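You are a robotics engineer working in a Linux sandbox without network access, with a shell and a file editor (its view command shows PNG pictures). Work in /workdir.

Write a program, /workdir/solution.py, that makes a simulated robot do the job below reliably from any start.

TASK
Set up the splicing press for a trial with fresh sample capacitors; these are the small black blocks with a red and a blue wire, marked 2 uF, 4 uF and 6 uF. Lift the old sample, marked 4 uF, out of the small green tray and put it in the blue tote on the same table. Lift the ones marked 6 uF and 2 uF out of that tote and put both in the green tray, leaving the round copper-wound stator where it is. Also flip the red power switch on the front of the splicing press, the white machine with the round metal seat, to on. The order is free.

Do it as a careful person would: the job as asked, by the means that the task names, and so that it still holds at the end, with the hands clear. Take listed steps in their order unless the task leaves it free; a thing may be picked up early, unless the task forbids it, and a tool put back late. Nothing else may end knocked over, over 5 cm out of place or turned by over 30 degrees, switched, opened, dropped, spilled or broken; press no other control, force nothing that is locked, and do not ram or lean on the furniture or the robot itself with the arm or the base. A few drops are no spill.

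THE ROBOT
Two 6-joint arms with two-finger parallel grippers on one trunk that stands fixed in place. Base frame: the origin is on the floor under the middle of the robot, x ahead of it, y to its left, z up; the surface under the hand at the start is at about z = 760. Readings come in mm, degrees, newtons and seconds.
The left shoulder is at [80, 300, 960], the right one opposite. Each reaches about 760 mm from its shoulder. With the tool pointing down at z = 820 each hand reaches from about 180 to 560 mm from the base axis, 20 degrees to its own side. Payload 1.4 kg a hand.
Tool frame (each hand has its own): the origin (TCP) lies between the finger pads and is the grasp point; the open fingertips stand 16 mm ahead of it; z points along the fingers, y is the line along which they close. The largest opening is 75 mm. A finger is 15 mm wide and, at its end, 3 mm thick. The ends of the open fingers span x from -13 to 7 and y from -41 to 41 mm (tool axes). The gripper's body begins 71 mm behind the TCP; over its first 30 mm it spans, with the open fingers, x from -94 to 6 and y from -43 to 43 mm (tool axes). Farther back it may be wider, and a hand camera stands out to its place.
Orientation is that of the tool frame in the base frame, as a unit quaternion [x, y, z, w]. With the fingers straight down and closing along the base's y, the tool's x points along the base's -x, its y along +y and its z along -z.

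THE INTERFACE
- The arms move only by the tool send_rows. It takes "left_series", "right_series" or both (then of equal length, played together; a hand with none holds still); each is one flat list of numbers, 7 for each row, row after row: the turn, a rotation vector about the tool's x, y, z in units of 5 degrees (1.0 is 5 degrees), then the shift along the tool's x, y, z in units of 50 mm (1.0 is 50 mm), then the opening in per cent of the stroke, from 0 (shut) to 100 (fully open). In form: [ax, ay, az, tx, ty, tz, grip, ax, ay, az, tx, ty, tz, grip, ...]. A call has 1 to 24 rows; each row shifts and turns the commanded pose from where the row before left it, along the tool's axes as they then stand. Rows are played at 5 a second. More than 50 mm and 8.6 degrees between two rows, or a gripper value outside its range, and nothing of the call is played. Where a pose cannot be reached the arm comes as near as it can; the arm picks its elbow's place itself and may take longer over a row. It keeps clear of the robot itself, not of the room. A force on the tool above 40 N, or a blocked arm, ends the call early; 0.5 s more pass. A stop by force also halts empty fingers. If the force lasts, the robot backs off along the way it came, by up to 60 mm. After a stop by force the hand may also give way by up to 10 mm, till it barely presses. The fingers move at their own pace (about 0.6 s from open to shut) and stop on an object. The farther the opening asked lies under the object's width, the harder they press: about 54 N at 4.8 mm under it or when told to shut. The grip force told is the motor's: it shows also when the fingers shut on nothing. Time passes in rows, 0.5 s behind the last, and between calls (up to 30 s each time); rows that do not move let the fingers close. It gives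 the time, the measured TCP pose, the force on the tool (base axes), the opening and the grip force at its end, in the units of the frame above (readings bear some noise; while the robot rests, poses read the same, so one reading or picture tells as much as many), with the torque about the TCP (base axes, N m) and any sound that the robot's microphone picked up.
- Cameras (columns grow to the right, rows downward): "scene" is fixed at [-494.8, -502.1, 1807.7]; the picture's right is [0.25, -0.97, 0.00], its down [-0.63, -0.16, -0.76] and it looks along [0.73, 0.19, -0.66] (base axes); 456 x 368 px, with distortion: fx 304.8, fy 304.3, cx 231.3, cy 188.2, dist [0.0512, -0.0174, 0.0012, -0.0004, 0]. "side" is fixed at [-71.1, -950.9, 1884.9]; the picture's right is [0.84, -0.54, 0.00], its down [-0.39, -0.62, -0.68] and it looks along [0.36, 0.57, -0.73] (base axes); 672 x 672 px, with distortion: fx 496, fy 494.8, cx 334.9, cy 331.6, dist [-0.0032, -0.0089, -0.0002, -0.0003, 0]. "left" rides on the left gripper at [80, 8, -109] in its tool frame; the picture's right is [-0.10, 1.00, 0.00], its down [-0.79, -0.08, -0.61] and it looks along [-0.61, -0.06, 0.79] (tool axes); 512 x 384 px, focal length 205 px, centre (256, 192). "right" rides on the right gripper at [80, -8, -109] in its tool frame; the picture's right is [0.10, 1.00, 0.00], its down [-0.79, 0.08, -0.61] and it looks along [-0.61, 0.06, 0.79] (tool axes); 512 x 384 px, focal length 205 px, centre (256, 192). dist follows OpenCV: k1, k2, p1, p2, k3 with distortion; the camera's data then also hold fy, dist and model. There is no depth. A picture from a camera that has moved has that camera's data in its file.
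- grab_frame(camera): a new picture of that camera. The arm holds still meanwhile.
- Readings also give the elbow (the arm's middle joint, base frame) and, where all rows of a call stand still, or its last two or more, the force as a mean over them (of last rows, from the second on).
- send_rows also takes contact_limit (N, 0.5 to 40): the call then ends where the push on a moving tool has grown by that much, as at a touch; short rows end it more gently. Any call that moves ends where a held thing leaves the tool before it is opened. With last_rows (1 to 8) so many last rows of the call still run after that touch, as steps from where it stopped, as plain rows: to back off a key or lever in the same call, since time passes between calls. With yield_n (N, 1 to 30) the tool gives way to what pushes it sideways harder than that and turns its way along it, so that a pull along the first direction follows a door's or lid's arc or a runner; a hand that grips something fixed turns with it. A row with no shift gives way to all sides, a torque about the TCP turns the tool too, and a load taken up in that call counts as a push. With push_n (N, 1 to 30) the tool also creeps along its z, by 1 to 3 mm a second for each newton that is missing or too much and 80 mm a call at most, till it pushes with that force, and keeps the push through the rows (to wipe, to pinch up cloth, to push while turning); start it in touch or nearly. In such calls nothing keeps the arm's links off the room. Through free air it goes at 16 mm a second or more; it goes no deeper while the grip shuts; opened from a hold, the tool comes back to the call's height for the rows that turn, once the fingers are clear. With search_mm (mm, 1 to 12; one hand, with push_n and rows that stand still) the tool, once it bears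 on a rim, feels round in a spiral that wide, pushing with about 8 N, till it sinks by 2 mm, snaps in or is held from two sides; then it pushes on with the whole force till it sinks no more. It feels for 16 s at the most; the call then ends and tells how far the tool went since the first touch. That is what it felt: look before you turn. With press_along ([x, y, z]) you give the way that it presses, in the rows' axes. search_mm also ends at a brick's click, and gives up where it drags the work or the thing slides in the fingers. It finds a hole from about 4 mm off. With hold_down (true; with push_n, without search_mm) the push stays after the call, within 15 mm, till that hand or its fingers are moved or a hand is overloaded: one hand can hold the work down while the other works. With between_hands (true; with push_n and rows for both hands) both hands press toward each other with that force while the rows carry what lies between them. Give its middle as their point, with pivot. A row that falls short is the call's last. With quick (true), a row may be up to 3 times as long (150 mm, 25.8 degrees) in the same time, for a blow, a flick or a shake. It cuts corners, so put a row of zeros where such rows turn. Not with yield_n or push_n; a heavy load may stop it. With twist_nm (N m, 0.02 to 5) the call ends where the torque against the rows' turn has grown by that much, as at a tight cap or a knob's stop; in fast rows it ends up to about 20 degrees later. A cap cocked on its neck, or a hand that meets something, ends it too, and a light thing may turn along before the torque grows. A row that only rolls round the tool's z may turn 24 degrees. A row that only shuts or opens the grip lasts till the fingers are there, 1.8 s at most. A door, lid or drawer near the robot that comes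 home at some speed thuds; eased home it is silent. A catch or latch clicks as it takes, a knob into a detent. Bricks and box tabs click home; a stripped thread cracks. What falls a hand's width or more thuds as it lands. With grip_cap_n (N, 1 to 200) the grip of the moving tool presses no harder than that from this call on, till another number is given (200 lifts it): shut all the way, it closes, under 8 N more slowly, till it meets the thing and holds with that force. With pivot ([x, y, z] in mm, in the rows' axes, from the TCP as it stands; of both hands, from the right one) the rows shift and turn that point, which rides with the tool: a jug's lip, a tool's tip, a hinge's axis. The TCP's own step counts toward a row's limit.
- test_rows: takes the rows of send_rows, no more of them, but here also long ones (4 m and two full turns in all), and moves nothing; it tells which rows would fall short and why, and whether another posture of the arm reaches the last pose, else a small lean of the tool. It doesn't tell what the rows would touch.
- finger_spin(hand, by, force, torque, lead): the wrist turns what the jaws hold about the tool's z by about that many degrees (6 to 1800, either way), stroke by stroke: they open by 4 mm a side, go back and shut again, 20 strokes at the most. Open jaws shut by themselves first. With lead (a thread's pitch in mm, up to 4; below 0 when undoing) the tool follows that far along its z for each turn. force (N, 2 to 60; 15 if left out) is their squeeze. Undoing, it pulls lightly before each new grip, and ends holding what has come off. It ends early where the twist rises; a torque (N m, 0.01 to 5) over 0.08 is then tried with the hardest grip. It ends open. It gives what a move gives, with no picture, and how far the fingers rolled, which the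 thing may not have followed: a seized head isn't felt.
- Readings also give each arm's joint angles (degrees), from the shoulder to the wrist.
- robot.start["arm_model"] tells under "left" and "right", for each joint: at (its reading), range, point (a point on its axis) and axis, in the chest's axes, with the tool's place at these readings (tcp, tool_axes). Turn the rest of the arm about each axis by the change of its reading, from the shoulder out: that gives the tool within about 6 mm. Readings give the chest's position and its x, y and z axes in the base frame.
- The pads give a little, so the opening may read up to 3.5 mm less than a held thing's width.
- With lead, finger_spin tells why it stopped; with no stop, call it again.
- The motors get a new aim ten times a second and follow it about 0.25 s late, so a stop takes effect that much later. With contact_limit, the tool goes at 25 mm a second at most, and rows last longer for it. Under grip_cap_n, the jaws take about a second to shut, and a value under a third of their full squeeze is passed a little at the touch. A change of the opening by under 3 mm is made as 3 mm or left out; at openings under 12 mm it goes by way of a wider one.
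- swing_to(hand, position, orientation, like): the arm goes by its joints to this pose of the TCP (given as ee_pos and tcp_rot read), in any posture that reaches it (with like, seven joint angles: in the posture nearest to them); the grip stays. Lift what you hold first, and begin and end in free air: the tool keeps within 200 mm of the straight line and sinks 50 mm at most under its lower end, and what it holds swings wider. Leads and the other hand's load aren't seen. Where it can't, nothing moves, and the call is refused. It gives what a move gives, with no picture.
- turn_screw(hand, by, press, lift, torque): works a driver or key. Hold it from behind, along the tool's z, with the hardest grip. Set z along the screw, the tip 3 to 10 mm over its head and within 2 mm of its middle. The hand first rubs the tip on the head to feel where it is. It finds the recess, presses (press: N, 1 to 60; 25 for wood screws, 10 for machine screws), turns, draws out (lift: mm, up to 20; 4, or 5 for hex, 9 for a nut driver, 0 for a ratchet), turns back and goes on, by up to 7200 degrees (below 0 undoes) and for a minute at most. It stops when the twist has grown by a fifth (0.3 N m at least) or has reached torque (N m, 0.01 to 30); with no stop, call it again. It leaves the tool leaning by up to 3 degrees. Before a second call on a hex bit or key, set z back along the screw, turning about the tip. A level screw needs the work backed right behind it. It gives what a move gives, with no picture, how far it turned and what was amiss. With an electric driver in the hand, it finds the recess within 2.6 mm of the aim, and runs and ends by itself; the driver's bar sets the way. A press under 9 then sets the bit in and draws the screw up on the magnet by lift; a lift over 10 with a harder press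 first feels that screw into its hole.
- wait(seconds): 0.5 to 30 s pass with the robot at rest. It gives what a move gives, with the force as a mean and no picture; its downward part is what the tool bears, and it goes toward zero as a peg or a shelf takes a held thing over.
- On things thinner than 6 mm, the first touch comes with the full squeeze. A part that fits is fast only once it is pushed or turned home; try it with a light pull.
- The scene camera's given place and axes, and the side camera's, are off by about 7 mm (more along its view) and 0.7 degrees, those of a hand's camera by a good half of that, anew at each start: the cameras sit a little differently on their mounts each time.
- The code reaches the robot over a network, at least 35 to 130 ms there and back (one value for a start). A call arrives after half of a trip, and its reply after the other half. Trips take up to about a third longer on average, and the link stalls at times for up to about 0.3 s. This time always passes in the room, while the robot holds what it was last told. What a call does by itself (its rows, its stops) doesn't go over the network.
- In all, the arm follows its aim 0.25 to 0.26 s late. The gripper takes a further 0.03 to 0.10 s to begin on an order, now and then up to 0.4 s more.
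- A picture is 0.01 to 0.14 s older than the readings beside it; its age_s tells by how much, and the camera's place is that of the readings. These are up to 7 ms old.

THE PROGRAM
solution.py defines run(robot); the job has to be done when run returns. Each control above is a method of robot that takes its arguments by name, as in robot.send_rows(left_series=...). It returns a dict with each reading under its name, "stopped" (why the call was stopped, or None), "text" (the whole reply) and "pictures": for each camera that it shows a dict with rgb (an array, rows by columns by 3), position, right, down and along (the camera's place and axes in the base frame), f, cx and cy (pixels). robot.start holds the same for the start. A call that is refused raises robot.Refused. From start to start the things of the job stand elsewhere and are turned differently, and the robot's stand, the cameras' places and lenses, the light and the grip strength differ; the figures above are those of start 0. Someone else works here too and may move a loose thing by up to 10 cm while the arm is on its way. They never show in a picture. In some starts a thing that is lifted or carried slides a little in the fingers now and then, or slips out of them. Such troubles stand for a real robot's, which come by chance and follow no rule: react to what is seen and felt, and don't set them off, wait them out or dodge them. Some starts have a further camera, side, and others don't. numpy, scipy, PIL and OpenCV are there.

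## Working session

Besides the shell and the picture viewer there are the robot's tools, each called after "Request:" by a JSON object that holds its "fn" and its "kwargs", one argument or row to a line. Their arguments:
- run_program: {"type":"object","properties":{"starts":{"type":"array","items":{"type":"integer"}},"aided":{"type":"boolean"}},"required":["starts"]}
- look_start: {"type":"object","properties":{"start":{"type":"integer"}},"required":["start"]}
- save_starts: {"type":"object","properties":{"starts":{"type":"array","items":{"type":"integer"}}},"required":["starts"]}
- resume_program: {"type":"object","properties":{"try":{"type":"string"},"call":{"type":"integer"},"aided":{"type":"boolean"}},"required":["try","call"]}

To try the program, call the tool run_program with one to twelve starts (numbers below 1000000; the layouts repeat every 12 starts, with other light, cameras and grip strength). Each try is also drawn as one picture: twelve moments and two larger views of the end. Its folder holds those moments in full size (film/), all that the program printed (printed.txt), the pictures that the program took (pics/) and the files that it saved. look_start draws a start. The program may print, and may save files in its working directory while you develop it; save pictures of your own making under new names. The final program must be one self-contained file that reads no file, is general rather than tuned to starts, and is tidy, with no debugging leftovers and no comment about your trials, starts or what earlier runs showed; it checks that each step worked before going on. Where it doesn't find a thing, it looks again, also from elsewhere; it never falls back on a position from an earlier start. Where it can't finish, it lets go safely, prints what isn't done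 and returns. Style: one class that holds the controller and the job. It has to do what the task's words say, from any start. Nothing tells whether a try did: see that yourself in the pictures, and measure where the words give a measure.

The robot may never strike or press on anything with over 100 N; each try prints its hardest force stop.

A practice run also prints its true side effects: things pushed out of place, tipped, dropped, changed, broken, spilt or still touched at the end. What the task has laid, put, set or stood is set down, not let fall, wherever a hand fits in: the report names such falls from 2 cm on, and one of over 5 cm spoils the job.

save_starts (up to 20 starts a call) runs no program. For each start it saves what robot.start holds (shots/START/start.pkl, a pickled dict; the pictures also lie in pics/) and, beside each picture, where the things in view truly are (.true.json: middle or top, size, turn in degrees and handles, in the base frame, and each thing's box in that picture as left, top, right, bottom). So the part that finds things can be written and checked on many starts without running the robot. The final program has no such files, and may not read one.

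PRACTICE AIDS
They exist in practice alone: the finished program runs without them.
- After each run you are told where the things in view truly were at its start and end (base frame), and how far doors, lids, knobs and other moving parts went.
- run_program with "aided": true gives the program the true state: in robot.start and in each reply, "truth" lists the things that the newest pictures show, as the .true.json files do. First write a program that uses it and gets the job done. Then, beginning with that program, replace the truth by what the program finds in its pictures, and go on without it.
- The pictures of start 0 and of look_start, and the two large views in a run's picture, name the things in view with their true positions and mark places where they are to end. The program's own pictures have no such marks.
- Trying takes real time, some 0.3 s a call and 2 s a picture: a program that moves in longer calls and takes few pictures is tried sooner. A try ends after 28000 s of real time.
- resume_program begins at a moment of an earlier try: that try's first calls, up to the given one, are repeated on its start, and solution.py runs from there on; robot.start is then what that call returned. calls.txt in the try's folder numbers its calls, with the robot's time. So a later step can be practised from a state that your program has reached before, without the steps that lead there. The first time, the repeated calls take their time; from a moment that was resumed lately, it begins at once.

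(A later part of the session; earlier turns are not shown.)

```bash
cd /workdir && cat src/e_plan.py
```

```text
    # ---------------------------------------------------------------- planning

    def obstacles(self, without=None):
        """Everything known to stand in the way, as boxes (pose, size)."""
        boxes = [(self.frame(middle), np.array(size)) for middle, size in self.ROBOT_BODY]
        for name in self.found:
            boxes += [(pose, size + (12 * (name == "press"), 0, 0)) for pose, size in self.walls(name)]
        if self.stator is not None:
            boxes += [(self.frame(self.stator, self.turn("z", yaw)), self.STATOR * (1.04, 0.43, 1.25))
                      for yaw in range(0, 180, 45)]
        for part in self.parts:
            if part is not without:
                boxes += self.part_boxes(part["pose"])
        return boxes

    @staticmethod
    def clearance(points, boxes):
        """The distance of each point from the nearest box, up to 80 mm; negative inside one."""
        flat = np.ascontiguousarray(points.reshape(-1, 3).T, np.float32)
        low, high = flat.min(1), flat.max(1)
        nearest = np.full(flat.shape[1], 80.0, np.float32)
        for pose, size in boxes:
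            if np.any(np.abs(2 * pose[:3, 3] - low - high) > np.abs(pose[:3, :3]) @ size + high - low + 160):
                continue
            pose, size = pose.astype(np.float32), np.float32(size)[:, None]
            beyond = np.abs(pose[:3, :3].T @ (flat - pose[:3, 3:])) - size / 2
            outside = np.sqrt(np.square(np.maximum(beyond, 0)).sum(0))
            nearest = np.minimum(nearest, outside + np.minimum(beyond.max(0), 0))
        return nearest.reshape(points.shape[:-1])

    def arm_clearance(self, hand, poses, width, boxes):
        """How near the hand, its camera and the forearm come to the boxes, for each pose."""
        shell = np.vstack([self.finger(1, width, 7), self.finger(-1, width, 7),
                           self.box((-44, 0, -86), (100, 86, 30), (6, 6, 2))])
        balls = np.array([(-44, 0, -120, 32), (-44, 0, -160, 34), (80, 0, -109, 20), (45, 0, -122, 12), (10, 0, -135, 12)])
        posture = self.posture(hand, poses)
        elbow, joint, wrist = (posture["points"][..., k:k + 1, :] for k in (2, 3, 4))
        arm = np.concatenate([elbow + np.linspace(0, 1, 7)[:, None] * (joint - elbow), (joint + wrist) / 2,
                              wrist + np.array([[30], [55]]) * posture["axes"][..., 4:5, :]], -2)
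        radii = np.r_[np.zeros(len(shell)), balls[:, 3], np.full(arm.shape[-2], 37)]
        points = np.concatenate([self.apply(poses, np.vstack([shell, balls[:, :3]])), arm], -2)
        return (self.clearance(points, boxes) - radii).min(-1)

    @staticmethod
    def tightness(clearance):
        return np.square(np.maximum(18.0 - clearance, 0)) / 6

    def strain(self, hand, poses):
        """A cost for poses near the arm's limits; infinite beyond them."""
        posture = self.posture(hand, self.as_read(hand, poses))
        cost = 0.7 * np.maximum(22 - posture["spare"], 0) + 1.5 * np.maximum(8 - posture["margin"], 0)
        return np.where((posture["spare"] > self.SPARE) & (posture["margin"] > 2), cost, np.inf)

    def within_reach(self, hand, poses, pull=np.zeros(2)):
        """The poses, drawn inward and to the left by this much, and inward as far as the arm's reach demands."""
        posture = self.posture(hand, self.as_read(hand, poses))
        inward = np.maximum(self.SPARE - posture["spare"], pull[..., 0])[..., None]
        return self.shifted(poses, pull[..., 1:] * posture["axes"][..., 1, :] - inward * posture["out"])

    def ways_up(self, pose):
        """Ways from a low pose up to carrying height, each of eight poses; the third is the one to look from."""
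        shares = np.array([0, 0.14, 0.3, 0.43, 0.56, 0.7, 0.85, 1.0])[:, None]
        way = self.shifted(pose, shares * (0, 0, max(self.CARRY_Z - pose[2, 3], 0)))
        bend = (np.maximum(shares - shares[2], 0) / (1 - shares[2])) ** 1.3
        return self.within_reach(self.CARRIER, way, self.RETREATS[:, None] * bend)

    @staticmethod
    def choose(costs, raters):
        """The index and cost of the cheapest candidate.

        Each rater is (function, batch size); it adds a cost to candidates, and runs only on those still in the race.
        """
        costs, stage = np.array(costs, float), np.zeros(len(costs), int)
        while True:
            best = int(np.argmin(costs))
            if stage[best] == len(raters) or not np.isfinite(costs[best]):
                return best, costs[best]
            rate, batch = raters[stage[best]]
            waiting = np.flatnonzero((stage == stage[best]) & np.isfinite(costs))
            chosen = waiting[np.argsort(costs[waiting], kind="stable")[:batch]]
            costs[chosen] += rate(chosen)
            stage[chosen] += 1

    def way_cost(self, ways, widths, loads, boxes):
        """A cost for ways on which the hand or its load pass close to something; infinite where the hand hits."""
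        widths, hand = np.broadcast_to(widths, len(ways)), np.zeros(len(ways))
        for width in np.unique(widths):
            hand[widths == width] = self.arm_clearance(self.CARRIER, ways[widths == width], width, boxes).min(-1)
        load = self.clearance(self.apply(ways @ loads[..., None, :, :], self.part_points()), boxes).min((-1, -2))
        margin = self.posture(self.CARRIER, ways)["margin"].min(-1)
        return np.where((hand > 1) & (margin > 0), self.tightness(hand) + self.tightness(load + 8), np.inf)

    def low_cost(self, poses, widths, loads, boxes):
        """The cost of the straight first stretch of the way up from each pose."""
        return self.way_cost(self.shifted(poses[:, None], [(0, 0, 0), (0, 0, 40)]), widths, loads, boxes)

    def best_way(self, pose, width, load, boxes):
        """The best way up from a pose, and what it costs beyond its first stretch."""
        ways = self.ways_up(pose)
        costs = self.way_cost(ways[:, 3:], width, load, boxes) + np.linalg.norm(self.RETREATS, axis=1) / 20
        return ways[np.argmin(costs)], max(costs.min() - self.low_cost(pose[None], width, load, boxes)[0], 0)

    def detour(self, poses, resolve):
        """A cost for giving up the way that the hand is already on, and for poses that have failed before."""
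        here = self.pose(self.CARRIER)
        aside = np.linalg.norm((poses - here)[..., :2, 3], axis=-1)
        cost = resolve * np.minimum(self.gap(poses, here)[1] / 3 + np.maximum(aside - 15, 0) / 8, 8)
        for failed in self.failed:
            distance, angle = self.gap(poses, failed)
            cost += 60 * np.exp(-np.square(distance / 25) - np.square(angle / 14))
        return cost

    def load_width(self, load):
        return np.abs(load[1, :3]) @ self.BLOCK

    def plan_grasp(self, part, later, resolve):
        """The best way down to a capacitor: (way, opening, its pose in the hand).

        The dict later keeps, from one call to the next, what each kind of grip costs when laying it down.
        """
        hand, pose = self.CARRIER, part["pose"]
        axis = 0 if abs(pose[2, 0]) < 0.7 else 2
        width, half = self.BLOCK[axis], np.abs(pose[2, :3]) @ self.BLOCK / 2
        flip, nod, lean, skew, slide, room = np.array(list(itertools.product(
            (0, 180), range(-30, 31, 10), range(-21, 22, 7), (0, -14, 14), (0, -9, 9), (30, 20, 12))), float).T
        yaw = np.degrees(np.arctan2(pose[1, axis], pose[0, axis])) - 90 + flip
        openings = np.minimum(width + room + 0.6 * np.abs(skew), self.STROKE)
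        rotation = self.turn("ZXY", np.column_stack([yaw + skew, lean, 180 + nod]))
        position = pose[:3, 3] + slide[:, None] * np.cross(pose[:3, axis], (0, 0, 1)) - rotation @ self.PAD
        lowest = rotation[:, 2] @ self.FINGERTIP - 10 * np.abs(rotation[:, 2, 0]) - openings / 2 * np.abs(rotation[:, 2, 1])
        position[:, 2] = pose[2, 3] + half - 22 - np.abs(lean) / 7 - lowest
        poses = self.frame(position, rotation)
        squared = self.turn("ZY", np.column_stack([yaw, 180 + nod]))
        loads = np.linalg.inv(self.frame(self.apply(poses, self.PAD) - squared @ self.PAD, squared)) @ pose
        costs = (nod ** 2 / 70 + lean ** 2 / 14 + skew ** 2 / 25 + np.abs(slide) / 3 + (30 - room) ** 2 / 22
                 + self.detour(poses, resolve))
        boxes = self.obstacles(without=part)

        def onward(k):
            load = loads[k[0]]
            grip = (nod[k[0]], *np.round(load[:3, :3].ravel()), np.round(load[0, 3] / 7))
            if grip not in later:
                later[grip] = np.clip(self.plan_place(part, load, part["goal"], 0)[1] - 20, 0, 120)
            return later[grip]

        def way(k):
            return self.best_way(poses[k], openings[k], loads[k], boxes)

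        best, cost = self.choose(costs + self.strain(hand, poses), [
            (lambda k: self.low_cost(poses[k], openings[k], loads[k], boxes), 60), (lambda k: way(k[0])[1], 1), (onward, 1)])
        if not np.isfinite(cost):
            raise self.Trouble("the hand cannot get at a capacitor")
        self.note("grasp", cost, [a[best] for a in (flip, nod, lean, skew, slide, room)], (way(best)[0][-1] - poses[best])[:2, 3])  # DEV
        return way(best)[0], openings[best], loads[best]

    def plan_place(self, part, load, crate, resolve):
        """The best way down for laying a capacitor, with this pose in the hand, in a crate; and its cost.

        The first one in the tray is planned with a twin, so that it leaves room for the second.
        """
        hand, place = self.CARRIER, self.place(crate)
        others = [other["pose"] for other in self.parts if other is not part]
        paired = crate == "tray" and not any(self.crate_at(pose[:3, 3]) == "tray" for pose in others)
        span, counts, apart = {"tray": ((120, 18, 0), (9, 3, 1), 28.0), "tote": ((280, 160, 0), (11, 7, 1), 45.0)}[crate]
        spots = self.box((0, 0, 0), span, counts) @ place[:3, :3].T
        spot, yaw, tilt = np.array(list(itertools.product(range(len(spots)), range(0, 360, 15), (0, 6, 12, 18)))).T
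        out = (spots + place[:3, 3] - self.links[hand]["foot"])[spot] * (1, 1, 0)
        tilting = np.cross(out, (0, 0, 1)) * (tilt / np.linalg.norm(out, axis=1))[:, None]
        rest = part["pose"][:3, :3]
        level = rest[:, 1 if abs(rest[2, 1]) < 0.7 else 0]
        turned = self.turn("zx", np.column_stack([yaw - np.degrees(np.arctan2(level[1], level[0])), 0 * yaw])) @ rest
        rotation = Rotation.from_rotvec(tilting, degrees=True).as_matrix() @ place[:3, :3] @ turned
        position = place[:3, 3] + spots[spot] - rotation @ (0, self.WIRES[1][1] / 2, 0)
        position[:, 2] = self.FLOOR - (rotation[:, 2] @ self.part_points().T).min(1)
        lying = self.frame(position, rotation)
        layouts = [lying, self.shifted(lying, -2 * spots[spot])][:1 + paired]
        poses = [each @ np.linalg.inv(load) for each in layouts]
        costs = tilt ** 2 / 10 + self.detour(poses[0], resolve) + np.linalg.norm(spots[spot], axis=1) / 40
        costs += paired * (600 - np.linalg.norm(out, axis=1)) / 30
        boxes, opening = self.obstacles(without=part), self.load_width(load) + self.RELEASE

        def crowding(k):
            points = self.apply(lying[k], self.part_points())
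            room = self.clearance(points, [box for pose in others for box in self.part_boxes(pose)])
            if paired:
                twin = self.apply(np.linalg.inv(lying[k]) @ layouts[1][k], self.part_points())
                room = self.clearance(twin, self.part_boxes(np.eye(4)))
            walls = self.clearance(points, boxes).min(-1)
            return np.where((walls > 3) & (room.min(-1) > 6), np.maximum(apart - room.min(-1), 0) ** 2 / 10, np.inf)

        best, cost = self.choose(costs, [
            (crowding, 700), (lambda k: sum(self.strain(hand, each[k]) for each in poses), 700),
            (lambda k: sum(self.low_cost(each[k], opening, load, boxes) for each in poses), 60),
            (lambda k: sum(self.best_way(each[k[0]], opening, load, boxes)[1] for each in poses), 1)])
        if not np.isfinite(cost):
            return None, cost
        way = self.best_way(poses[0][best], opening, load, boxes)[0]
        if part is self.held: self.note("place", cost, spots[spot[best]] @ place[:3, :2], yaw[best], tilt[best], (way[-1] - way[0])[:2, 3])  # DEV
        return way, cost / len(poses)

    def switch_poses(self, rotation):
        """With the hand turned so in the press's frame: before the lever, under it, past it, and drawn back.

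        The stroke leads outward as well as up, so that friction helps the lever round and does not jam it.
        """
        tips = np.array([(0, -75, -32), (0, -10, -32), (0, -20, 1), (0, -75, -4)], float)
        rotation = rotation[..., None, :, :]
        return self.place("press") @ self.frame(tips - rotation @ self.FINGERTIP, rotation)

    def plan_switch(self, hand):
        """How to turn the hand for lifting the lever with the flat of the shut fingers."""
        yaw, pitch, roll = np.array(list(itertools.product(
            range(-50, 51, 10), (-4, 2, 8, 14), (90, 70, 110, -90, -70, -110))), float).T
        rotations = self.turn("ZXZ", np.column_stack([yaw, pitch - 90, 90 + roll]))
        ways = self.switch_poses(rotations)
        boxes = [(self.place("press") @ self.frame(middle), size)
                 for middle, size in (*self.PRESS_BODY, *self.BUTTONS.values())]

        def nearness(k):
            clearance = self.arm_clearance(hand, ways[k], 0.0, boxes).min(-1)
            return np.where(clearance > 5, self.tightness(clearance + 4), np.inf)

        best, cost = self.choose(yaw ** 2 / 100 + (pitch - 8) ** 2 / 6 + np.abs(np.abs(roll) - 90) / 3 + 3 * (roll < 0),
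                                 [(lambda k: self.strain(hand, ways[k]).max(-1), 400), (nearness, 20)])
        self.note("switch", hand, cost, yaw[best], pitch[best], roll[best])  # DEV
        if not np.isfinite(cost):
            raise self.Trouble(f"the switch is out of the {hand} hand's reach")
        return rotations[best]
```

```bash
cd /workdir && cat src/f_move.py src/g_job.py
```

```text
    # ---------------------------------------------------------------- moving

    def send(self, hand, aims):
        """Command these read poses, one a row."""
        for first in range(0, len(aims), 24):
            batch = np.array([self.aim[hand], *aims[first:first + 24]])
            steps = np.linalg.inv(batch[:-1]) @ batch[1:]
            rows = np.column_stack([Rotation.from_matrix(steps[:, :3, :3]).as_rotvec(degrees=True) / 5,
                                    steps[:, :3, 3] / 50, np.full(len(steps), 100 * self.opening[hand] / self.STROKE)])
            reply = self.robot.send_rows(**{hand + "_series": rows.ravel().tolist()})
            self.state.update(reply)
            self.aim[hand] = batch[-1]
            if reply["stopped"]:
                self.aim[hand] = self.read_pose(hand)
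                raise self.Trouble(reply["stopped"])
            if np.abs(rows[:, :6]).max() > 1e-6 and any("out of reach" in key for key in reply):
                self.anchor(hand)
                raise self.Trouble(f"the {hand} arm fell short")

    def anchor(self, hand):
        """Make the commanded pose a known one again: the measured one."""
        self.aim[hand] = self.read_pose(hand)
        self.state.update(self.robot.swing_to(hand=hand, position=list(self.state[hand + "_ee_pos"]),
                                              orientation=list(self.state[hand + "_tcp_rot"]),
                                              like=list(self.state[hand + "_joint angles"])))

    def follow(self, hand, poses, step):
        """Move through these poses, by at most this many mm a row."""
        knots = self.posture(hand, np.array([self.aim[hand], *self.as_read(hand, np.asarray(poses))]))["angles"]
        angles = np.vstack([knots[:1], *np.linspace(knots[:-1], knots[1:], 9, axis=1)[:, 1:]])
        path = self.joint_pose(hand, angles)
        distance, angle = self.gap(path[:-1], path[1:])
        clock = np.r_[0, np.cumsum(np.maximum(distance / step, angle / 7) + 1e-4)]
        times = np.linspace(0, clock[-1], int(np.ceil(clock[-1])) + 1)[1:]
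        self.send(hand, self.joint_pose(hand, np.column_stack([np.interp(times, clock, joint) for joint in angles.T])))

    def settle(self, hand, goal, tolerance=2.5, effort=1.0):
        """Lead each soft joint on until the hand is at the goal; returns how far it still is from there."""
        goal = self.as_read(hand, goal)
        for _ in range(3):
            self.note("  settle", (goal - self.read_pose(hand))[:3, 3], self.gap(goal, self.read_pose(hand))[1], self.state[hand + "_force"])  # DEV
            if self.gap(goal, self.read_pose(hand))[0] < tolerance:
                break
            wanted, reached, aimed = self.posture(hand, np.array([goal, self.read_pose(hand), self.aim[hand]]))["angles"]
            lead = np.clip(aimed - wanted + 0.85 * (wanted - reached), -effort * self.LEAD, effort * self.LEAD)
            self.send(hand, self.joint_pose(hand, np.linspace(aimed, wanted + lead, 3)[1:]))
        else: self.note("  settle", (goal - self.read_pose(hand))[:3, 3], self.gap(goal, self.read_pose(hand))[1], self.state[hand + "_force"])  # DEV
        return self.gap(goal, self.read_pose(hand))[0]

    def travel(self, hand, goal):
        """Swing to a pose through free air, drawing the arm in or lifting it on the way where need be."""
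        start, end = self.posture(hand, np.array([self.pose(hand), goal]))["polar"]
        share = np.linspace(0, 1, 21)[1:, None]
        boxes, width = self.obstacles(), self.state[hand + "_width"]
        paths, costs = [], []
        for pull, lift, haste in itertools.product((0, 50, 100, 160), (0, 30), (1.0, 0.5, 2.0)):
            polar = start + share ** np.array([1, 1, 1, 1, 1, haste]) * (end - start)
            polar[:, 1:3] += np.sin(np.pi * share) * (-pull, lift)
            paths.append(self.within_reach(hand, self.polar_pose(hand, polar)))
            costs.append(pull / 10 + lift / 10 + 2 * (haste != 1) + max(210 - polar[:, 1].min(), 0))

        def nearness(k):
            clearance = self.arm_clearance(hand, paths[k[0]], width, boxes)
            return self.tightness(clearance - 8).max() + self.tightness(clearance - 8).mean()

        self.follow(hand, paths[self.choose(costs, [(nearness, 1)])[0]], 28)
        if self.gap(self.read_pose(hand), self.aim[hand])[0] > 35:
            self.relax(hand)
            raise self.Trouble(f"the {hand} hand is held up")

    def relax(self, hand):
        """Stop pressing: bring the commanded pose back to where the hand is."""
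        self.follow(hand, [self.pose(hand)], 15)

    def set_opening(self, hand, opening):
        if abs(opening - self.opening[hand]) > 2:
            self.opening[hand] = min(opening, self.STROKE)
            self.send(hand, [self.aim[hand]])

    def lower(self, height):
        """Sink the carrying hand straight to this height, or until it bears on something; returns what is left."""
        hand = self.CARRIER
        while True:
            left = self.pose(hand)[2, 3] - height
            lead = self.read_pose(hand)[2, 3] - self.aim[hand][2, 3]
            self.note("  lower", left, lead, self.state[hand + "_force"])  # DEV
            if left < 1.5 or lead > 14:
                return left
            self.send(hand, [self.shifted(self.aim[hand], (0, 0, -min(left + 1, 7)))])

    def rise(self):
        """Bring the carrying hand up to carrying height."""
        hand, here = self.CARRIER, self.pose(self.CARRIER)
        if here[2, 3] < self.CARRY_Z - 20:
            ways = self.ways_up(here)
            cost = self.tightness(self.arm_clearance(hand, ways, self.state[hand + "_width"], self.obstacles())).sum(1)
            self.follow(hand, ways[np.argmin(cost + np.linalg.norm(self.RETREATS, axis=1) / 20)][1:], 15)

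    # ---------------------------------------------------------------- keeping stock

    def take_stock(self, view):
        """Bring the list of capacitors up to date with a picture."""
        self.find_stator(view)
        sighted = self.find_parts(view)
        for part in sighted:
            part["goal"] = self.GOALS.get(part["number"])
            old = min(self.parts, key=lambda other: self.gap(other["pose"], part["pose"])[0], default=None)
            if old is None or self.gap(old["pose"], part["pose"])[0] > 30:
                self.parts.append(part)
            else:
                part.update(goal=part["goal"] or old["goal"], number=part["number"] or old["number"])
                if part["quality"] > old["quality"] - 0.25:
                    old.update(part)
        numbers = [part["number"] for part in sighted if part["number"]]
        self.parts = [part for part in self.parts
                      if any(self.gap(part["pose"], each["pose"])[0] <= 30 for each in sighted)
                      or not (part["number"] in numbers or self.is_gone(view, part))]
        self.note_view(view, sighted)  # DEV

    def is_gone(self, view, part):
        """Whether a capacitor's place is in plain sight and empty."""
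        points = self.apply(part["pose"], self.box((0, 0, 0), 0.7 * self.BLOCK, (3, 3, 3)))
        black = self.seen(view, "black", points)
        return np.isfinite(black).all() and not self.hidden(view, points, self.CRATES).any() and black.mean() < 0.2

    def look(self):
        """Take a picture with the carrying hand and bring everything that it shows up to date."""
        view = self.snap(self.CARRIER)
        missed = self.register(view, self.CRATES)
        if missed:
            self.note_view(view, [])  # DEV
            raise self.Trouble(f"the {missed[0]} is not where it was")
        self.take_stock(view)
        return view

    def survey(self):
        """Find the crates from above, then look into them from more and more places until all capacitors show."""
        hand = self.CARRIER
        self.rise()
        self.opening[hand] = 0.0
        views = []
        heading = self.posture(hand, self.pose(hand))["polar"][0]
        for polar in self.OVERVIEWS[::1 if heading < self.OVERVIEWS[1][0] else -1]:
            self.travel(hand, self.polar_pose(hand, polar))
            views.append(self.snap(hand))
        if hand not in self.calibrated:
            self.calibrate_mount(views)
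        scene = self.snap("scene")
        self.mat, scene["mat"] = self.mat_hue(views), self.mat_hue([scene])
        views = [dict(views[k], mat=self.mat) for k in (1, 0, 2)]
        for name in self.CRATES:
            self.search_crate(name, views, scene)
        while self.panel_views:
            self.register(dict(self.panel_views.pop(), mat=self.mat), ["press", *self.CRATES])
        for part in self.parts:
            part["quality"] = 0.0
        for view in views:
            if not self.register(view, self.CRATES):
                self.take_stock(view)
        for polar in self.TABLE_LOOKS:
            if sum(part["quality"] > 0 and part["wired"] for part in self.parts) + bool(self.held) >= len(self.GOALS):
                break
            pose = self.polar_pose(hand, polar)
            if self.arm_clearance(hand, pose, 0.0, self.obstacles()) > 15:
                self.travel(hand, pose)
                self.look()
        self.parts = [part for part in self.parts if part["quality"] > 0]

    def misplaced(self):
        """The capacitors that are not yet in their crate, and the goals for which none has been found.

        One whose mark has not been read takes a goal that is left over; the old sample is the one nearest the tray.
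        """
        left = list(self.GOALS.values())
        for part in sorted(self.parts + [self.held] * bool(self.held), key=lambda part: part["number"] is None):
            if part["goal"] in left:
                left.remove(part["goal"])
            elif part is not self.held:
                part["goal"] = None
        unknown = sorted((part for part in self.parts if not part["goal"]), key=lambda part: -part["quality"])
        for part in sorted(unknown[:len(left)], key=lambda part: self.gap(part["pose"], self.place("tray"))[0]):
            part["goal"] = left.pop(0)
        wrong = [part for part in self.parts if part["goal"] not in (None, self.crate_at(part["pose"][:3, 3]) or "")]
        return sorted(wrong, key=lambda part: part["goal"] == "tray"), left

    # ---------------------------------------------------------------- the job

    def home_in(self, plan):
        """Come down to just above a planned pose, looking and planning anew at each stop; returns the last plan."""
        hand = self.CARRIER
        for stop in range(8):
            result = way, opening, _ = plan(stop)
            here = self.pose(hand)
            (near, turned), (above, _) = self.gap(here, way[2]), self.gap(here, way[-1])
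            if stop and near < 22 and turned < 17:
                self.trying = way[0]
                self.set_opening(hand, opening)
                self.follow(hand, way[2:3], 12)
                self.settle(hand, way[2], 4.0)
                return result
            if stop and above < 90 and turned < 25:
                self.trying = way[0]
                self.opening[hand] = opening
                self.follow(hand, way[-1:], 20)
                self.follow(hand, way[:1:-1], 12)
                if self.settle(hand, way[2], 6.0) > 12:
                    raise self.Trouble("something is in the hand's way")
            else:
                self.rise()
                self.travel(hand, way[-1])
            self.look()
        raise self.Trouble("the way down keeps changing")

    def holds(self):
        return 12.0 < self.state[self.CARRIER + "_width"] < self.BLOCK.max() + 12 and self.opening[self.CARRIER] == 0

    def open_fingers(self):
        self.held = None
        self.relax(self.CARRIER)
        self.set_opening(self.CARRIER, self.state[self.CARRIER + "_width"] + self.RELEASE)

    def pick(self, part):
        hand, goal, later = self.CARRIER, part["goal"], {}

        def plan(resolve):
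            if not any(part is other for other in self.parts) or part["goal"] != goal:
                raise self.Moved()
            return self.plan_grasp(part, later, resolve)

        way, _, load = self.home_in(plan)
        self.follow(hand, way[1::-1], 10)
        if self.settle(hand, way[0]) > 11:
            raise self.Trouble("the fingers do not get down beside the capacitor")
        self.set_opening(hand, 0.0)
        self.note("gripped", self.state[hand + "_width"], self.state[hand + "_grasp_force"])  # DEV
        if not -6 < self.state[hand + "_width"] - self.load_width(load) < 9:
            self.open_fingers()
            raise self.Trouble("the fingers did not close on the block")
        self.parts = [other for other in self.parts if other is not part]
        self.held, self.trying = dict(part, load=load), None
        self.follow(hand, way[1:], 12)

    def put(self, crate):
        hand, part = self.CARRIER, self.held

        def plan(resolve):
            if not self.holds():
                raise self.Trouble("the capacitor has left the fingers")
            way = self.plan_place(part, part["load"], crate, resolve)[0]
            if way is None:
                raise self.Trouble(f"there is no room in the {crate}")
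            return way, 0.0, None

        way = self.home_in(plan)[0]
        low = self.shifted(way[0], (0, 0, 10))
        self.follow(hand, [way[1], low], 10)
        self.settle(hand, low, 3.5, effort=0.7)
        if self.lower(way[0][2, 3] - 1) > 16:
            raise self.Trouble(f"the capacitor does not get down into the {crate}")
        self.parts.append(dict(part, pose=self.pose(hand) @ part["load"], quality=0.1))
        self.open_fingers()
        self.trying = None
        self.follow(hand, way[1:], 12)
        self.look()

    def exchange_samples(self):
        """Carry capacitors until a fresh survey shows each in its crate; returns whether it does.

        One that can't be laid in the tray as it is held goes back in the tote, to be gripped another way.
        """
        stale, setbacks = True, 0
        for _ in range(self.ROUNDS):
            try:
                if self.held and not self.holds():
                    self.held = None
                surveyed, stale, self.trying = stale, False, None
                if surveyed:
                    self.survey()
                if not self.held:
                    wrong, missing = self.misplaced()
                    if not wrong:
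                        if surveyed and missing:
                            raise self.Trouble("a capacitor is nowhere in sight")
                        if surveyed:
                            return True
                        stale = True
                        continue
                    self.pick(wrong[setbacks // 4 % len(wrong)])
                    setbacks = 0
                self.put(self.held["goal"] if setbacks < 3 else "tote")
                setbacks = 0
            except self.Moved:
                print("A capacitor is not as it was; choosing anew.")
            except (self.Trouble, self.robot.Refused) as trouble:
                print(f"Looking again: {trouble}.")
                self.failed += [self.trying] * (self.trying is not None)
                stale, setbacks = True, setbacks + 1
                if setbacks > self.PATIENCE:
                    break
        return False

    def clear_hand(self):
        """Set down what the carrying hand still holds, in the tote if possible, and raise the hand."""
        for step in (lambda: self.held and self.put("tote"), lambda: self.held and self.lower(self.FLOOR),
                     lambda: self.held and self.open_fingers(), self.rise):
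            self.attempt(step)

    def find_press(self, hand):
        """Look round with a raised hand until the press's panel shows."""
        self.opening[hand] = 0.0
        for polar in self.PRESS_LOOKS:
            self.travel(hand, self.polar_pose(hand, polar))
            view = self.snap(hand)
            if self.search_press(view):
                return view
        raise self.Trouble("the press's panel is not in sight")

    def look_at_switch(self, hand, rotation, distance):
        """Look at the panel from this much farther off than where the stroke begins; returns whether the lever is up."""
        self.travel(hand, self.shifted(self.switch_poses(rotation)[0], -distance * self.place("press")[:3, 1]))
        view = self.snap(hand)
        if self.register(view, ["press"]):
            raise self.Trouble("the press's panel does not show as expected")
        self.panel_views.append(view)
        self.note_view(view, [])  # DEV
        return self.lever_is_on(view)

    def flip_switch(self, hand):
        """Lift the power lever from below with the shut fingers; returns whether a picture shows it up."""
        first = self.find_press(hand)
        for effort in (1.4, 1.8, 2.4, None):
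            rotation = self.plan_switch(hand)
            on = self.look_at_switch(hand, rotation, 20)
            if on or effort is None:
                return on
            self.look_at_switch(hand, rotation, -20)
            if hand not in self.calibrated:
                self.calibrate_mount([first, *self.panel_views[-2:]])
                self.register(self.panel_views[-1], ["press"])
            _, under, past, back = self.switch_poses(rotation)
            try:
                self.follow(hand, [under], 10)
                self.settle(hand, under)
                view = self.snap(hand); self.register(view, ["press"]); self.note_view(view, [])  # DEV
                past = self.shifted(past, (0, 0, 6 * (effort - 1.4)))
                self.follow(hand, [past], 8)
                self.settle(hand, past, 3.5, effort)
                view = self.snap(hand); self.register(view, ["press"]); self.note_view(view, [])  # DEV
            finally:
                self.follow(hand, [back], 15)

    def switch_on(self):
        """Flip the switch with whichever hand manages it, and bring that hand back; returns whether it is on."""
        rests = {hand: self.shifted(self.pose(hand), (0, 0, 60)) for hand in self.links}
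        for hand in ("left", "left", "right"):
            on = self.attempt(self.flip_switch, hand)
            for pose in (self.polar_pose(hand, self.PRESS_LOOKS[0]), rests[hand]):
                self.attempt(self.travel, hand, pose)
            if on:
                return True
        return False

    def attempt(self, step, *arguments):
        """Run a step; if it does not work, say why and return None."""
        try:
            return step(*arguments)
        except (self.Trouble, self.robot.Refused) as trouble:
            print(f"A step did not work: {trouble}.")
            return None

    def run(self):
        switched = self.switch_on()
        exchanged = self.exchange_samples()
        self.clear_hand()
        if not switched:
            print("Not done: the press's power switch is not on.")
        if not exchanged:
            wrong, missing = self.misplaced()
            for part in wrong:
                print(f"Not done: the {part['number'] or '?'} uF capacitor is not in the {part['goal']}.")
            for goal in missing:
                print(f"Not done: a capacitor that belongs in the {goal} was not found.")
            if not wrong and not missing:
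                print("Not confirmed: the last look at the capacitors did not work.")
        if switched and exchanged:
            print("Done: the samples are exchanged and the press is on.")


def run(robot):
    SplicerSetup(robot).run()
```

```bash
cd /workdir && cat src/c_vision.py
```

```text
    # ---------------------------------------------------------------- pictures

    def snap(self, camera):
        """Take a picture; a view holds it with the camera's pose and, for a hand's camera, the hand's."""
        view = dict(self.robot.grab_frame(camera=camera)["pictures"][camera], maps={}, mat=self.mat)
        axes = Rotation.from_matrix(np.column_stack([view["right"], view["down"], view["along"]])).as_matrix()
        view["pose"] = self.frame(view["position"], axes)
        view["image"] = cv2.GaussianBlur(np.asarray(view["rgb"], np.float32), (0, 0), 0.7)
        view["blind"] = np.zeros(view["image"].shape[:2], bool)
        if camera in self.links:
            read = self.read_pose(camera)
            mount = self.mount.setdefault(camera, np.linalg.inv(read) @ view["pose"])
            read = view["pose"] @ np.linalg.inv(mount)
            view.update(hand=camera, read=read, basis=self.error_basis(camera, read))
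            view["tool"], view["pose"] = self.hand_and_camera(view, self.estimate)
            width = self.state[camera + "_width"]
            solids = [self.finger(1, width), self.finger(-1, width), self.box((-44, 0, -100), (100, 92, 64))]
            if camera == self.CARRIER and self.held:
                solids += [self.apply(pose, self.box((0, 0, 0), size + 3))
                           for pose, size in self.part_boxes(self.held["load"])]
            for solid in solids:
                view["blind"] |= self.cover(view, self.apply(view["tool"], solid), 7)
        return view

    def hand_and_camera(self, view, estimate):
        hand = view["hand"]
        tool = self.twisted(view["read"], estimate[self.arm_index(hand)] @ view["basis"])
        return tool, tool @ self.twisted(self.mount[hand], estimate[self.index["mount", hand]])

    @staticmethod
    def project(view, points, pose=None):
        """The pixels and depths of points; what lies behind the camera gets a pixel far outside."""
        pose = view["pose"] if pose is None else pose
        local = (points - pose[:3, 3]) @ pose[:3, :3]
        depth = local[..., 2]
        plane = local[..., :2] / np.maximum(depth, 1.0)[..., None]
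        if "dist" in view:
            square = np.minimum(np.sum(plane ** 2, -1, keepdims=True), 1.5)
            plane = plane * (1 + view["dist"][0] * square + view["dist"][1] * square ** 2)
        pixels = plane * (view["f"], view.get("fy", view["f"])) + (view["cx"] - 0.5, view["cy"] - 0.5)
        return np.where(depth[..., None] > 1.0, np.clip(pixels, -2e4, 2e4), -2e4), depth

    @staticmethod
    def ray(view, pixel):
        """The direction in which a hand's camera sees a pixel."""
        local = np.array([pixel[0] + 0.5 - view["cx"], pixel[1] + 0.5 - view["cy"], view["f"]])
        return view["pose"][:3, :3] @ local / np.linalg.norm(local)

    def cover(self, view, solid, margin=0):
        """The mask of the pixels that a convex solid covers."""
        mask = np.zeros(view["blind"].shape, np.uint8)
        pixels, depth = self.project(view, solid)
        if np.sum(depth > 5) > 2:
            hull = cv2.convexHull(np.round(pixels[depth > 5]).astype(np.int32))
            cv2.fillConvexPoly(mask, hull, 1)
            cv2.polylines(mask, [hull], True, 1, 2 * margin + 1)
        return mask > 0

    @staticmethod
    def colour(view, name):
        """A map from 0 to 1 of how well each pixel has this look; NaN where the hand is in the way."""
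        if name not in view["maps"]:
            red, green, blue = cv2.split(view["image"])
            value = np.maximum(red, np.maximum(green, blue))
            chroma = value - np.minimum(red, np.minimum(green, blue))
            looks = {
                "tote": lambda: 2.0 * (blue - (red + green) / 2) / (blue + 20),
                "hue": lambda: 0.5 + (blue - red) / (chroma + 8),
                "tray": lambda: np.minimum(0.2 + 3.4 * (looks["hue"]() - view["mat"]),
                                           6.0 * (green - np.maximum(red, blue)) / (green + 10) - 0.3),
                "chroma": lambda: chroma / 255,
                "black": lambda: np.minimum(1.55 - 3.5 * chroma / (value + 30), (190 - value) / 60),
                "dark": lambda: 1.4 - 1.4 * (value + 6) / (6 + cv2.morphologyEx(
                    cv2.blur(value, (3, 3)), cv2.MORPH_CLOSE, np.ones((71, 71), np.uint8))),
                "red": lambda: 2.0 * (red - np.maximum(1.25 * green, blue)) / (red + 20),
                "green": lambda: 3.5 * (green - np.maximum(red, blue)) / (green + 20),
                "copper": lambda: np.minimum(6 * (red - 1.3 * green), 4 * (red - 1.7 * blue)) / (red + 20),
                "wire": lambda: 2.5 * red / (red + green + blue + 10) - 0.25,
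            }
            view["maps"][name] = np.where(view["blind"], np.nan, np.clip(looks[name](), 0, 1)).astype(np.float32)
        return view["maps"][name]

    def mat_hue(self, views):
        hues = np.concatenate([self.colour(view, "hue")[self.colour(view, "green") > 0.6] for view in views])
        return float(np.percentile(hues, 40)) if hues.size else 0.5

    def against_ground(self, view, point, radius):
        """The view with a further map, "grey": how far each pixel lacks the colour of the ground round a point."""
        chroma = self.colour(view, "chroma")
        rings = np.vstack([self.cylinder(point, np.array([size, size, 10]), 2) for size in (2 * radius, 2.4 * radius)])
        ground = self.seen(view, "chroma", rings)[self.seen(view, "black", rings) < 0.5]
        level = max(np.percentile(ground, 35), 0.06) if ground.size else 0.06
        return dict(view, maps=dict(view["maps"], grey=np.clip(1.2 - 1.3 * chroma / level, 0, 1).astype(np.float32)))

    @staticmethod
    def sample(image, pixels):
        """Values of a map at pixels; NaN outside it."""
        if pixels.size == 0:
            return np.zeros(pixels.shape[:-1])
        grid = np.asarray(pixels, np.float32).reshape(-1, pixels.shape[-2], 2)
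        values = cv2.remap(image, grid, None, cv2.INTER_LINEAR, borderMode=cv2.BORDER_CONSTANT, borderValue=np.nan)
        return values.reshape(pixels.shape[:-1])

    def seen(self, view, look, points):
        return self.sample(self.colour(view, look), self.project(view, points)[0])

    @staticmethod
    def mean(values, otherwise=0.0):
        values = values[np.isfinite(values)]
        return float(values.mean()) if values.size else otherwise

    def walls(self, name):
        """The walls of a crate, or the parts of the press, as boxes (pose, size)."""
        if name == "press":
            return [(self.place(name) @ self.frame(middle), np.array(size, float))
                    for middle, size in self.PRESS_BODY + self.FEED_TAPE]
        length, width, height, rim = self.CRATES[name]
        ends = [((side * (length + rim - 4) / 2, 0), (4 + rim, width + 2 * rim)) for side in (-1, 1)]
        sides = [((0, side * (width + rim - 4) / 2), (length + 2 * rim, 4 + rim)) for side in (-1, 1)]
        return [(self.place(name) @ self.frame((*middle, height / 2)), np.array([*size, height]))
                for middle, size in ends + sides]

    def hidden(self, view, points, crates):
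        """Which points lie behind a wall of these crates."""
        behind = np.zeros(len(points), bool)
        for name in self.found.intersection(crates):
            for pose, size in self.walls(name):
                eye = (view["pose"][:3, 3] - pose[:3, 3]) @ pose[:3, :3]
                way = (points - view["pose"][:3, 3]) @ pose[:3, :3] + 1e-9
                first, second = (-size / 2 - eye) / way, (size / 2 - eye) / way
                enter, leave = np.minimum(first, second).max(1), np.maximum(first, second).min(1)
                behind |= (enter < leave) & (enter > 0) & (enter < 0.99)
        return behind

    def outline(self, view, solid, crates=()):
        """Points in plain sight on the outline of a convex solid, with their pixels and outward normals."""
        pixels, depth = self.project(view, solid)
        solid, pixels, depth = solid[depth > 15], pixels[depth > 15], depth[depth > 15]
        if len(solid) < 3:
            return np.zeros((0, 3)), np.zeros((0, 2)), np.zeros((0, 2))
        first = cv2.convexHull(pixels.astype(np.float32), returnPoints=False)[:, 0]
        second = np.roll(first, -1)
        run = pixels[second] - pixels[first]
        length = np.linalg.norm(run, axis=1) + 1e-6
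        spacing = np.clip(length.sum() / 48, 1.0, 10.0)
        along = np.arange(spacing / 2, length.sum(), spacing)
        edge = np.searchsorted(np.cumsum(length), along).clip(0, len(length) - 1)
        share = 1 - (np.cumsum(length)[edge] - along) / length[edge]
        a, b = first[edge], second[edge]
        weight = share * depth[a] / (share * depth[a] + (1 - share) * depth[b])
        points = solid[a] + weight[:, None] * (solid[b] - solid[a])
        spots = pixels[a] + share[:, None] * run[edge]
        normals = (run[:, ::-1] * (1, -1) / length[:, None])[edge]
        flanks = spots[:, None] + np.array([[-4.0], [4.0]]) * normals[:, None]
        free = (self.sample(view["blind"].astype(np.float32), flanks) == 0).all(1) & ~self.hidden(view, points, crates)
        return points[free], spots[free], normals[free]

    def edges(self, view, look, pixels, normals, reach):
        """For each outline point, how far out along its normal this look ends; NaN where it doesn't."""
        reach = np.broadcast_to(reach, len(pixels))[:, None]
        span = int(np.ceil(reach.max(initial=1))) + 1
        steps = np.arange(-span - 3, span + 4.0)
        profile = self.sample(self.colour(view, look), pixels[:, None] + steps[:, None] * normals[:, None])
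        drop = np.lib.stride_tricks.sliding_window_view(profile, 7, axis=1) @ np.array([2, 3, 3, 0, -3, -3, -2]) / 8
        left, middle, right, offsets = drop[:, :-2], drop[:, 1:-1], drop[:, 2:], steps[4:-4]
        peak = (middle >= left) & (middle > right) & (middle > 0.25) & (np.abs(offsets) <= reach)
        best = np.argmax(np.where(peak, middle * (1 - 0.5 * np.abs(offsets) / reach), 0), axis=1)
        rows = np.arange(len(pixels))
        left, middle, right = left[rows, best], middle[rows, best], right[rows, best]
        fine = 0.5 * (right - left) / np.maximum(2 * middle - left - right, 1e-6)
        return np.where(peak[rows, best], offsets[best] + fine, np.nan)

    def fit(self, view, shapes, poses, covariance):
        """Fit outlines to a picture.

        shapes lists (name, solid, look, crates that may hide it). poses(change) gives the camera's pose and
        each name's frame for a change of the unknowns, whose prior is zero with this covariance. Returns the
        change, its covariance, and for each name how many outline points agree and how many are in sight.
        """
        prior = np.linalg.inv(covariance)
        change, information, tally = np.zeros(len(prior)), prior, {}
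        for shrink in (1.0, 0.6, 0.35, 0.2, 0.1, 0.0):
            states = [poses(change + step) for step in np.vstack([0 * change, 0.01 * np.eye(len(change))])]
            camera, frames = states[0]
            slopes, offsets, reaches = [], [], []
            tally = {name: np.zeros(2) for name in frames}
            for name, solid, look, crates in shapes:
                points, pixels, normals = self.outline(dict(view, pose=camera), self.apply(frames[name], solid), crates)
                local = self.apply(np.linalg.inv(frames[name]), points)
                moved = np.array([self.project(view, self.apply(f[name], local), c)[0] for c, f in states])
                slope = np.sum((moved[1:] - moved[0]) * normals, -1).T / 0.01
                reach = 3.0 + shrink * np.minimum(2.5 * np.sqrt(np.sum(slope @ covariance * slope, 1)), 30.0)
                reach = np.minimum(reach, max(3.0, 0.4 * np.ptp(pixels, axis=0).max()) if len(pixels) else 3.0)
                offset = self.edges(view, look, pixels, normals, reach)
                tally[name] += np.sum(np.abs(offset) < 2.0), len(offset)
                hit = np.isfinite(offset)
                slopes.append(slope[hit]), offsets.append(offset[hit]), reaches.append(reach[hit])
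            slope, offset, reach = np.vstack(slopes), np.concatenate(offsets), np.concatenate(reaches)
            step = 0 * change
            for tolerance in (1.0, 0.5, 0.3, 0.3):
                weight = 0.5 / (1 + ((offset - slope @ step) / (tolerance * reach)) ** 2)
                information = prior + slope.T @ (weight[:, None] * slope)
                step = np.linalg.solve(information, slope.T @ (weight * offset) - prior @ change)
            change = change + step
        return change, np.linalg.inv(information), tally

    def lever(self, on):
        return self.box(*self.LEVER) @ self.turn("x", -self.LEVER_DIP if on else self.LEVER_DIP).T

    def shapes(self, name):
        """What shows of a crate or of the press, in the form that fit takes."""
        if name == "press":
            return [(name, self.box(*self.DISPLAY), "dark", ()), (name, self.box(*self.SWITCH_PLATE), "dark", ()),
                    (name, self.cylinder(*self.BUTTONS["green"], 1), "green", ()),
                    (name, self.box(*self.STICKER), "tote", ())]
        length, width, height, rim = self.CRATES[name]
        solid = np.vstack([self.box((0, 0, 0), (length, width, 0), (9, 7, 1)),
                           self.box((0, 0, height - 3), (length + 2 * rim, width + 2 * rim, 6), (9, 7, 2))])
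        return [(name, solid, name, {"press", *self.CRATES} - {name})]

    def register(self, view, names):
        """Refine the hand's calibration and the places of these things by a picture.

        Returns the names of the things that are not where they were expected; then nothing is changed.
        """
        self.restart("play", 0.0)
        index = np.r_[self.arm_index(view["hand"]), self.index["mount", view["hand"]],
                      np.concatenate([self.index[name] for name in names])]

        def poses(change):
            estimate = self.estimate.copy()
            estimate[index] += change
            return self.hand_and_camera(view, estimate)[1], {name: self.place(name, estimate) for name in names}

        before = self.covariance[np.ix_(index, index)]
        shapes = [shape for name in names for shape in self.shapes(name)]
        change, after, view["tally"] = self.fit(view, shapes, poses, before)
        missed = [name for name, (agree, count) in view["tally"].items() if count >= 12 and agree < 0.5 * count]
        if not missed:
            gain = self.covariance[:, index] @ np.linalg.inv(before)
            self.estimate += gain @ change
            self.covariance += gain @ (after - before) @ gain.T
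        view["tool"], view["pose"] = self.hand_and_camera(view, self.estimate)
        return missed

    def calibrate_mount(self, views):
        """Correct the camera's place on the hand by where it sees the tip of the shut fingers."""
        view, hand = views[0], views[0]["hand"]
        index = self.index["mount", hand]

        def pixels(points, change=0.0):
            return self.project(view, points, self.twisted(self.mount[hand], self.estimate[index] + change))[0]

        shifts = self.box((0, 0, 0), (32, 32, 0), (65, 65, 1))[:, None, :2]
        score = 0.0
        for side in (-1, 1):
            flank = pixels(self.FINGER_APEX + np.linspace((0, 1.5 * side, -1), (0, 9.5 * side, -36), 16))
            normal = (flank[-1] - flank[0])[::-1] * (1, -1) / np.linalg.norm(flank[-1] - flank[0])
            steps = [self.sample(channel, flank + shifts + normal) - self.sample(channel, flank + shifts - normal)
                     for each in views for channel in cv2.split(each["image"])]
            score = score + np.log(np.mean(np.abs(steps), axis=0) + 4).mean(1)
        slope = np.array([pixels(self.FINGER_APEX, step) - pixels(self.FINGER_APEX) for step in 0.1 * np.eye(6)]).T / 0.1
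        shared = self.covariance[:, index] @ slope.T
        gain = shared @ np.linalg.inv(slope @ shared[index] + np.eye(2))
        self.estimate += gain @ shifts[np.argmax(score), 0]
        self.covariance -= gain @ shared.T
        self.calibrated.add(hand)
```

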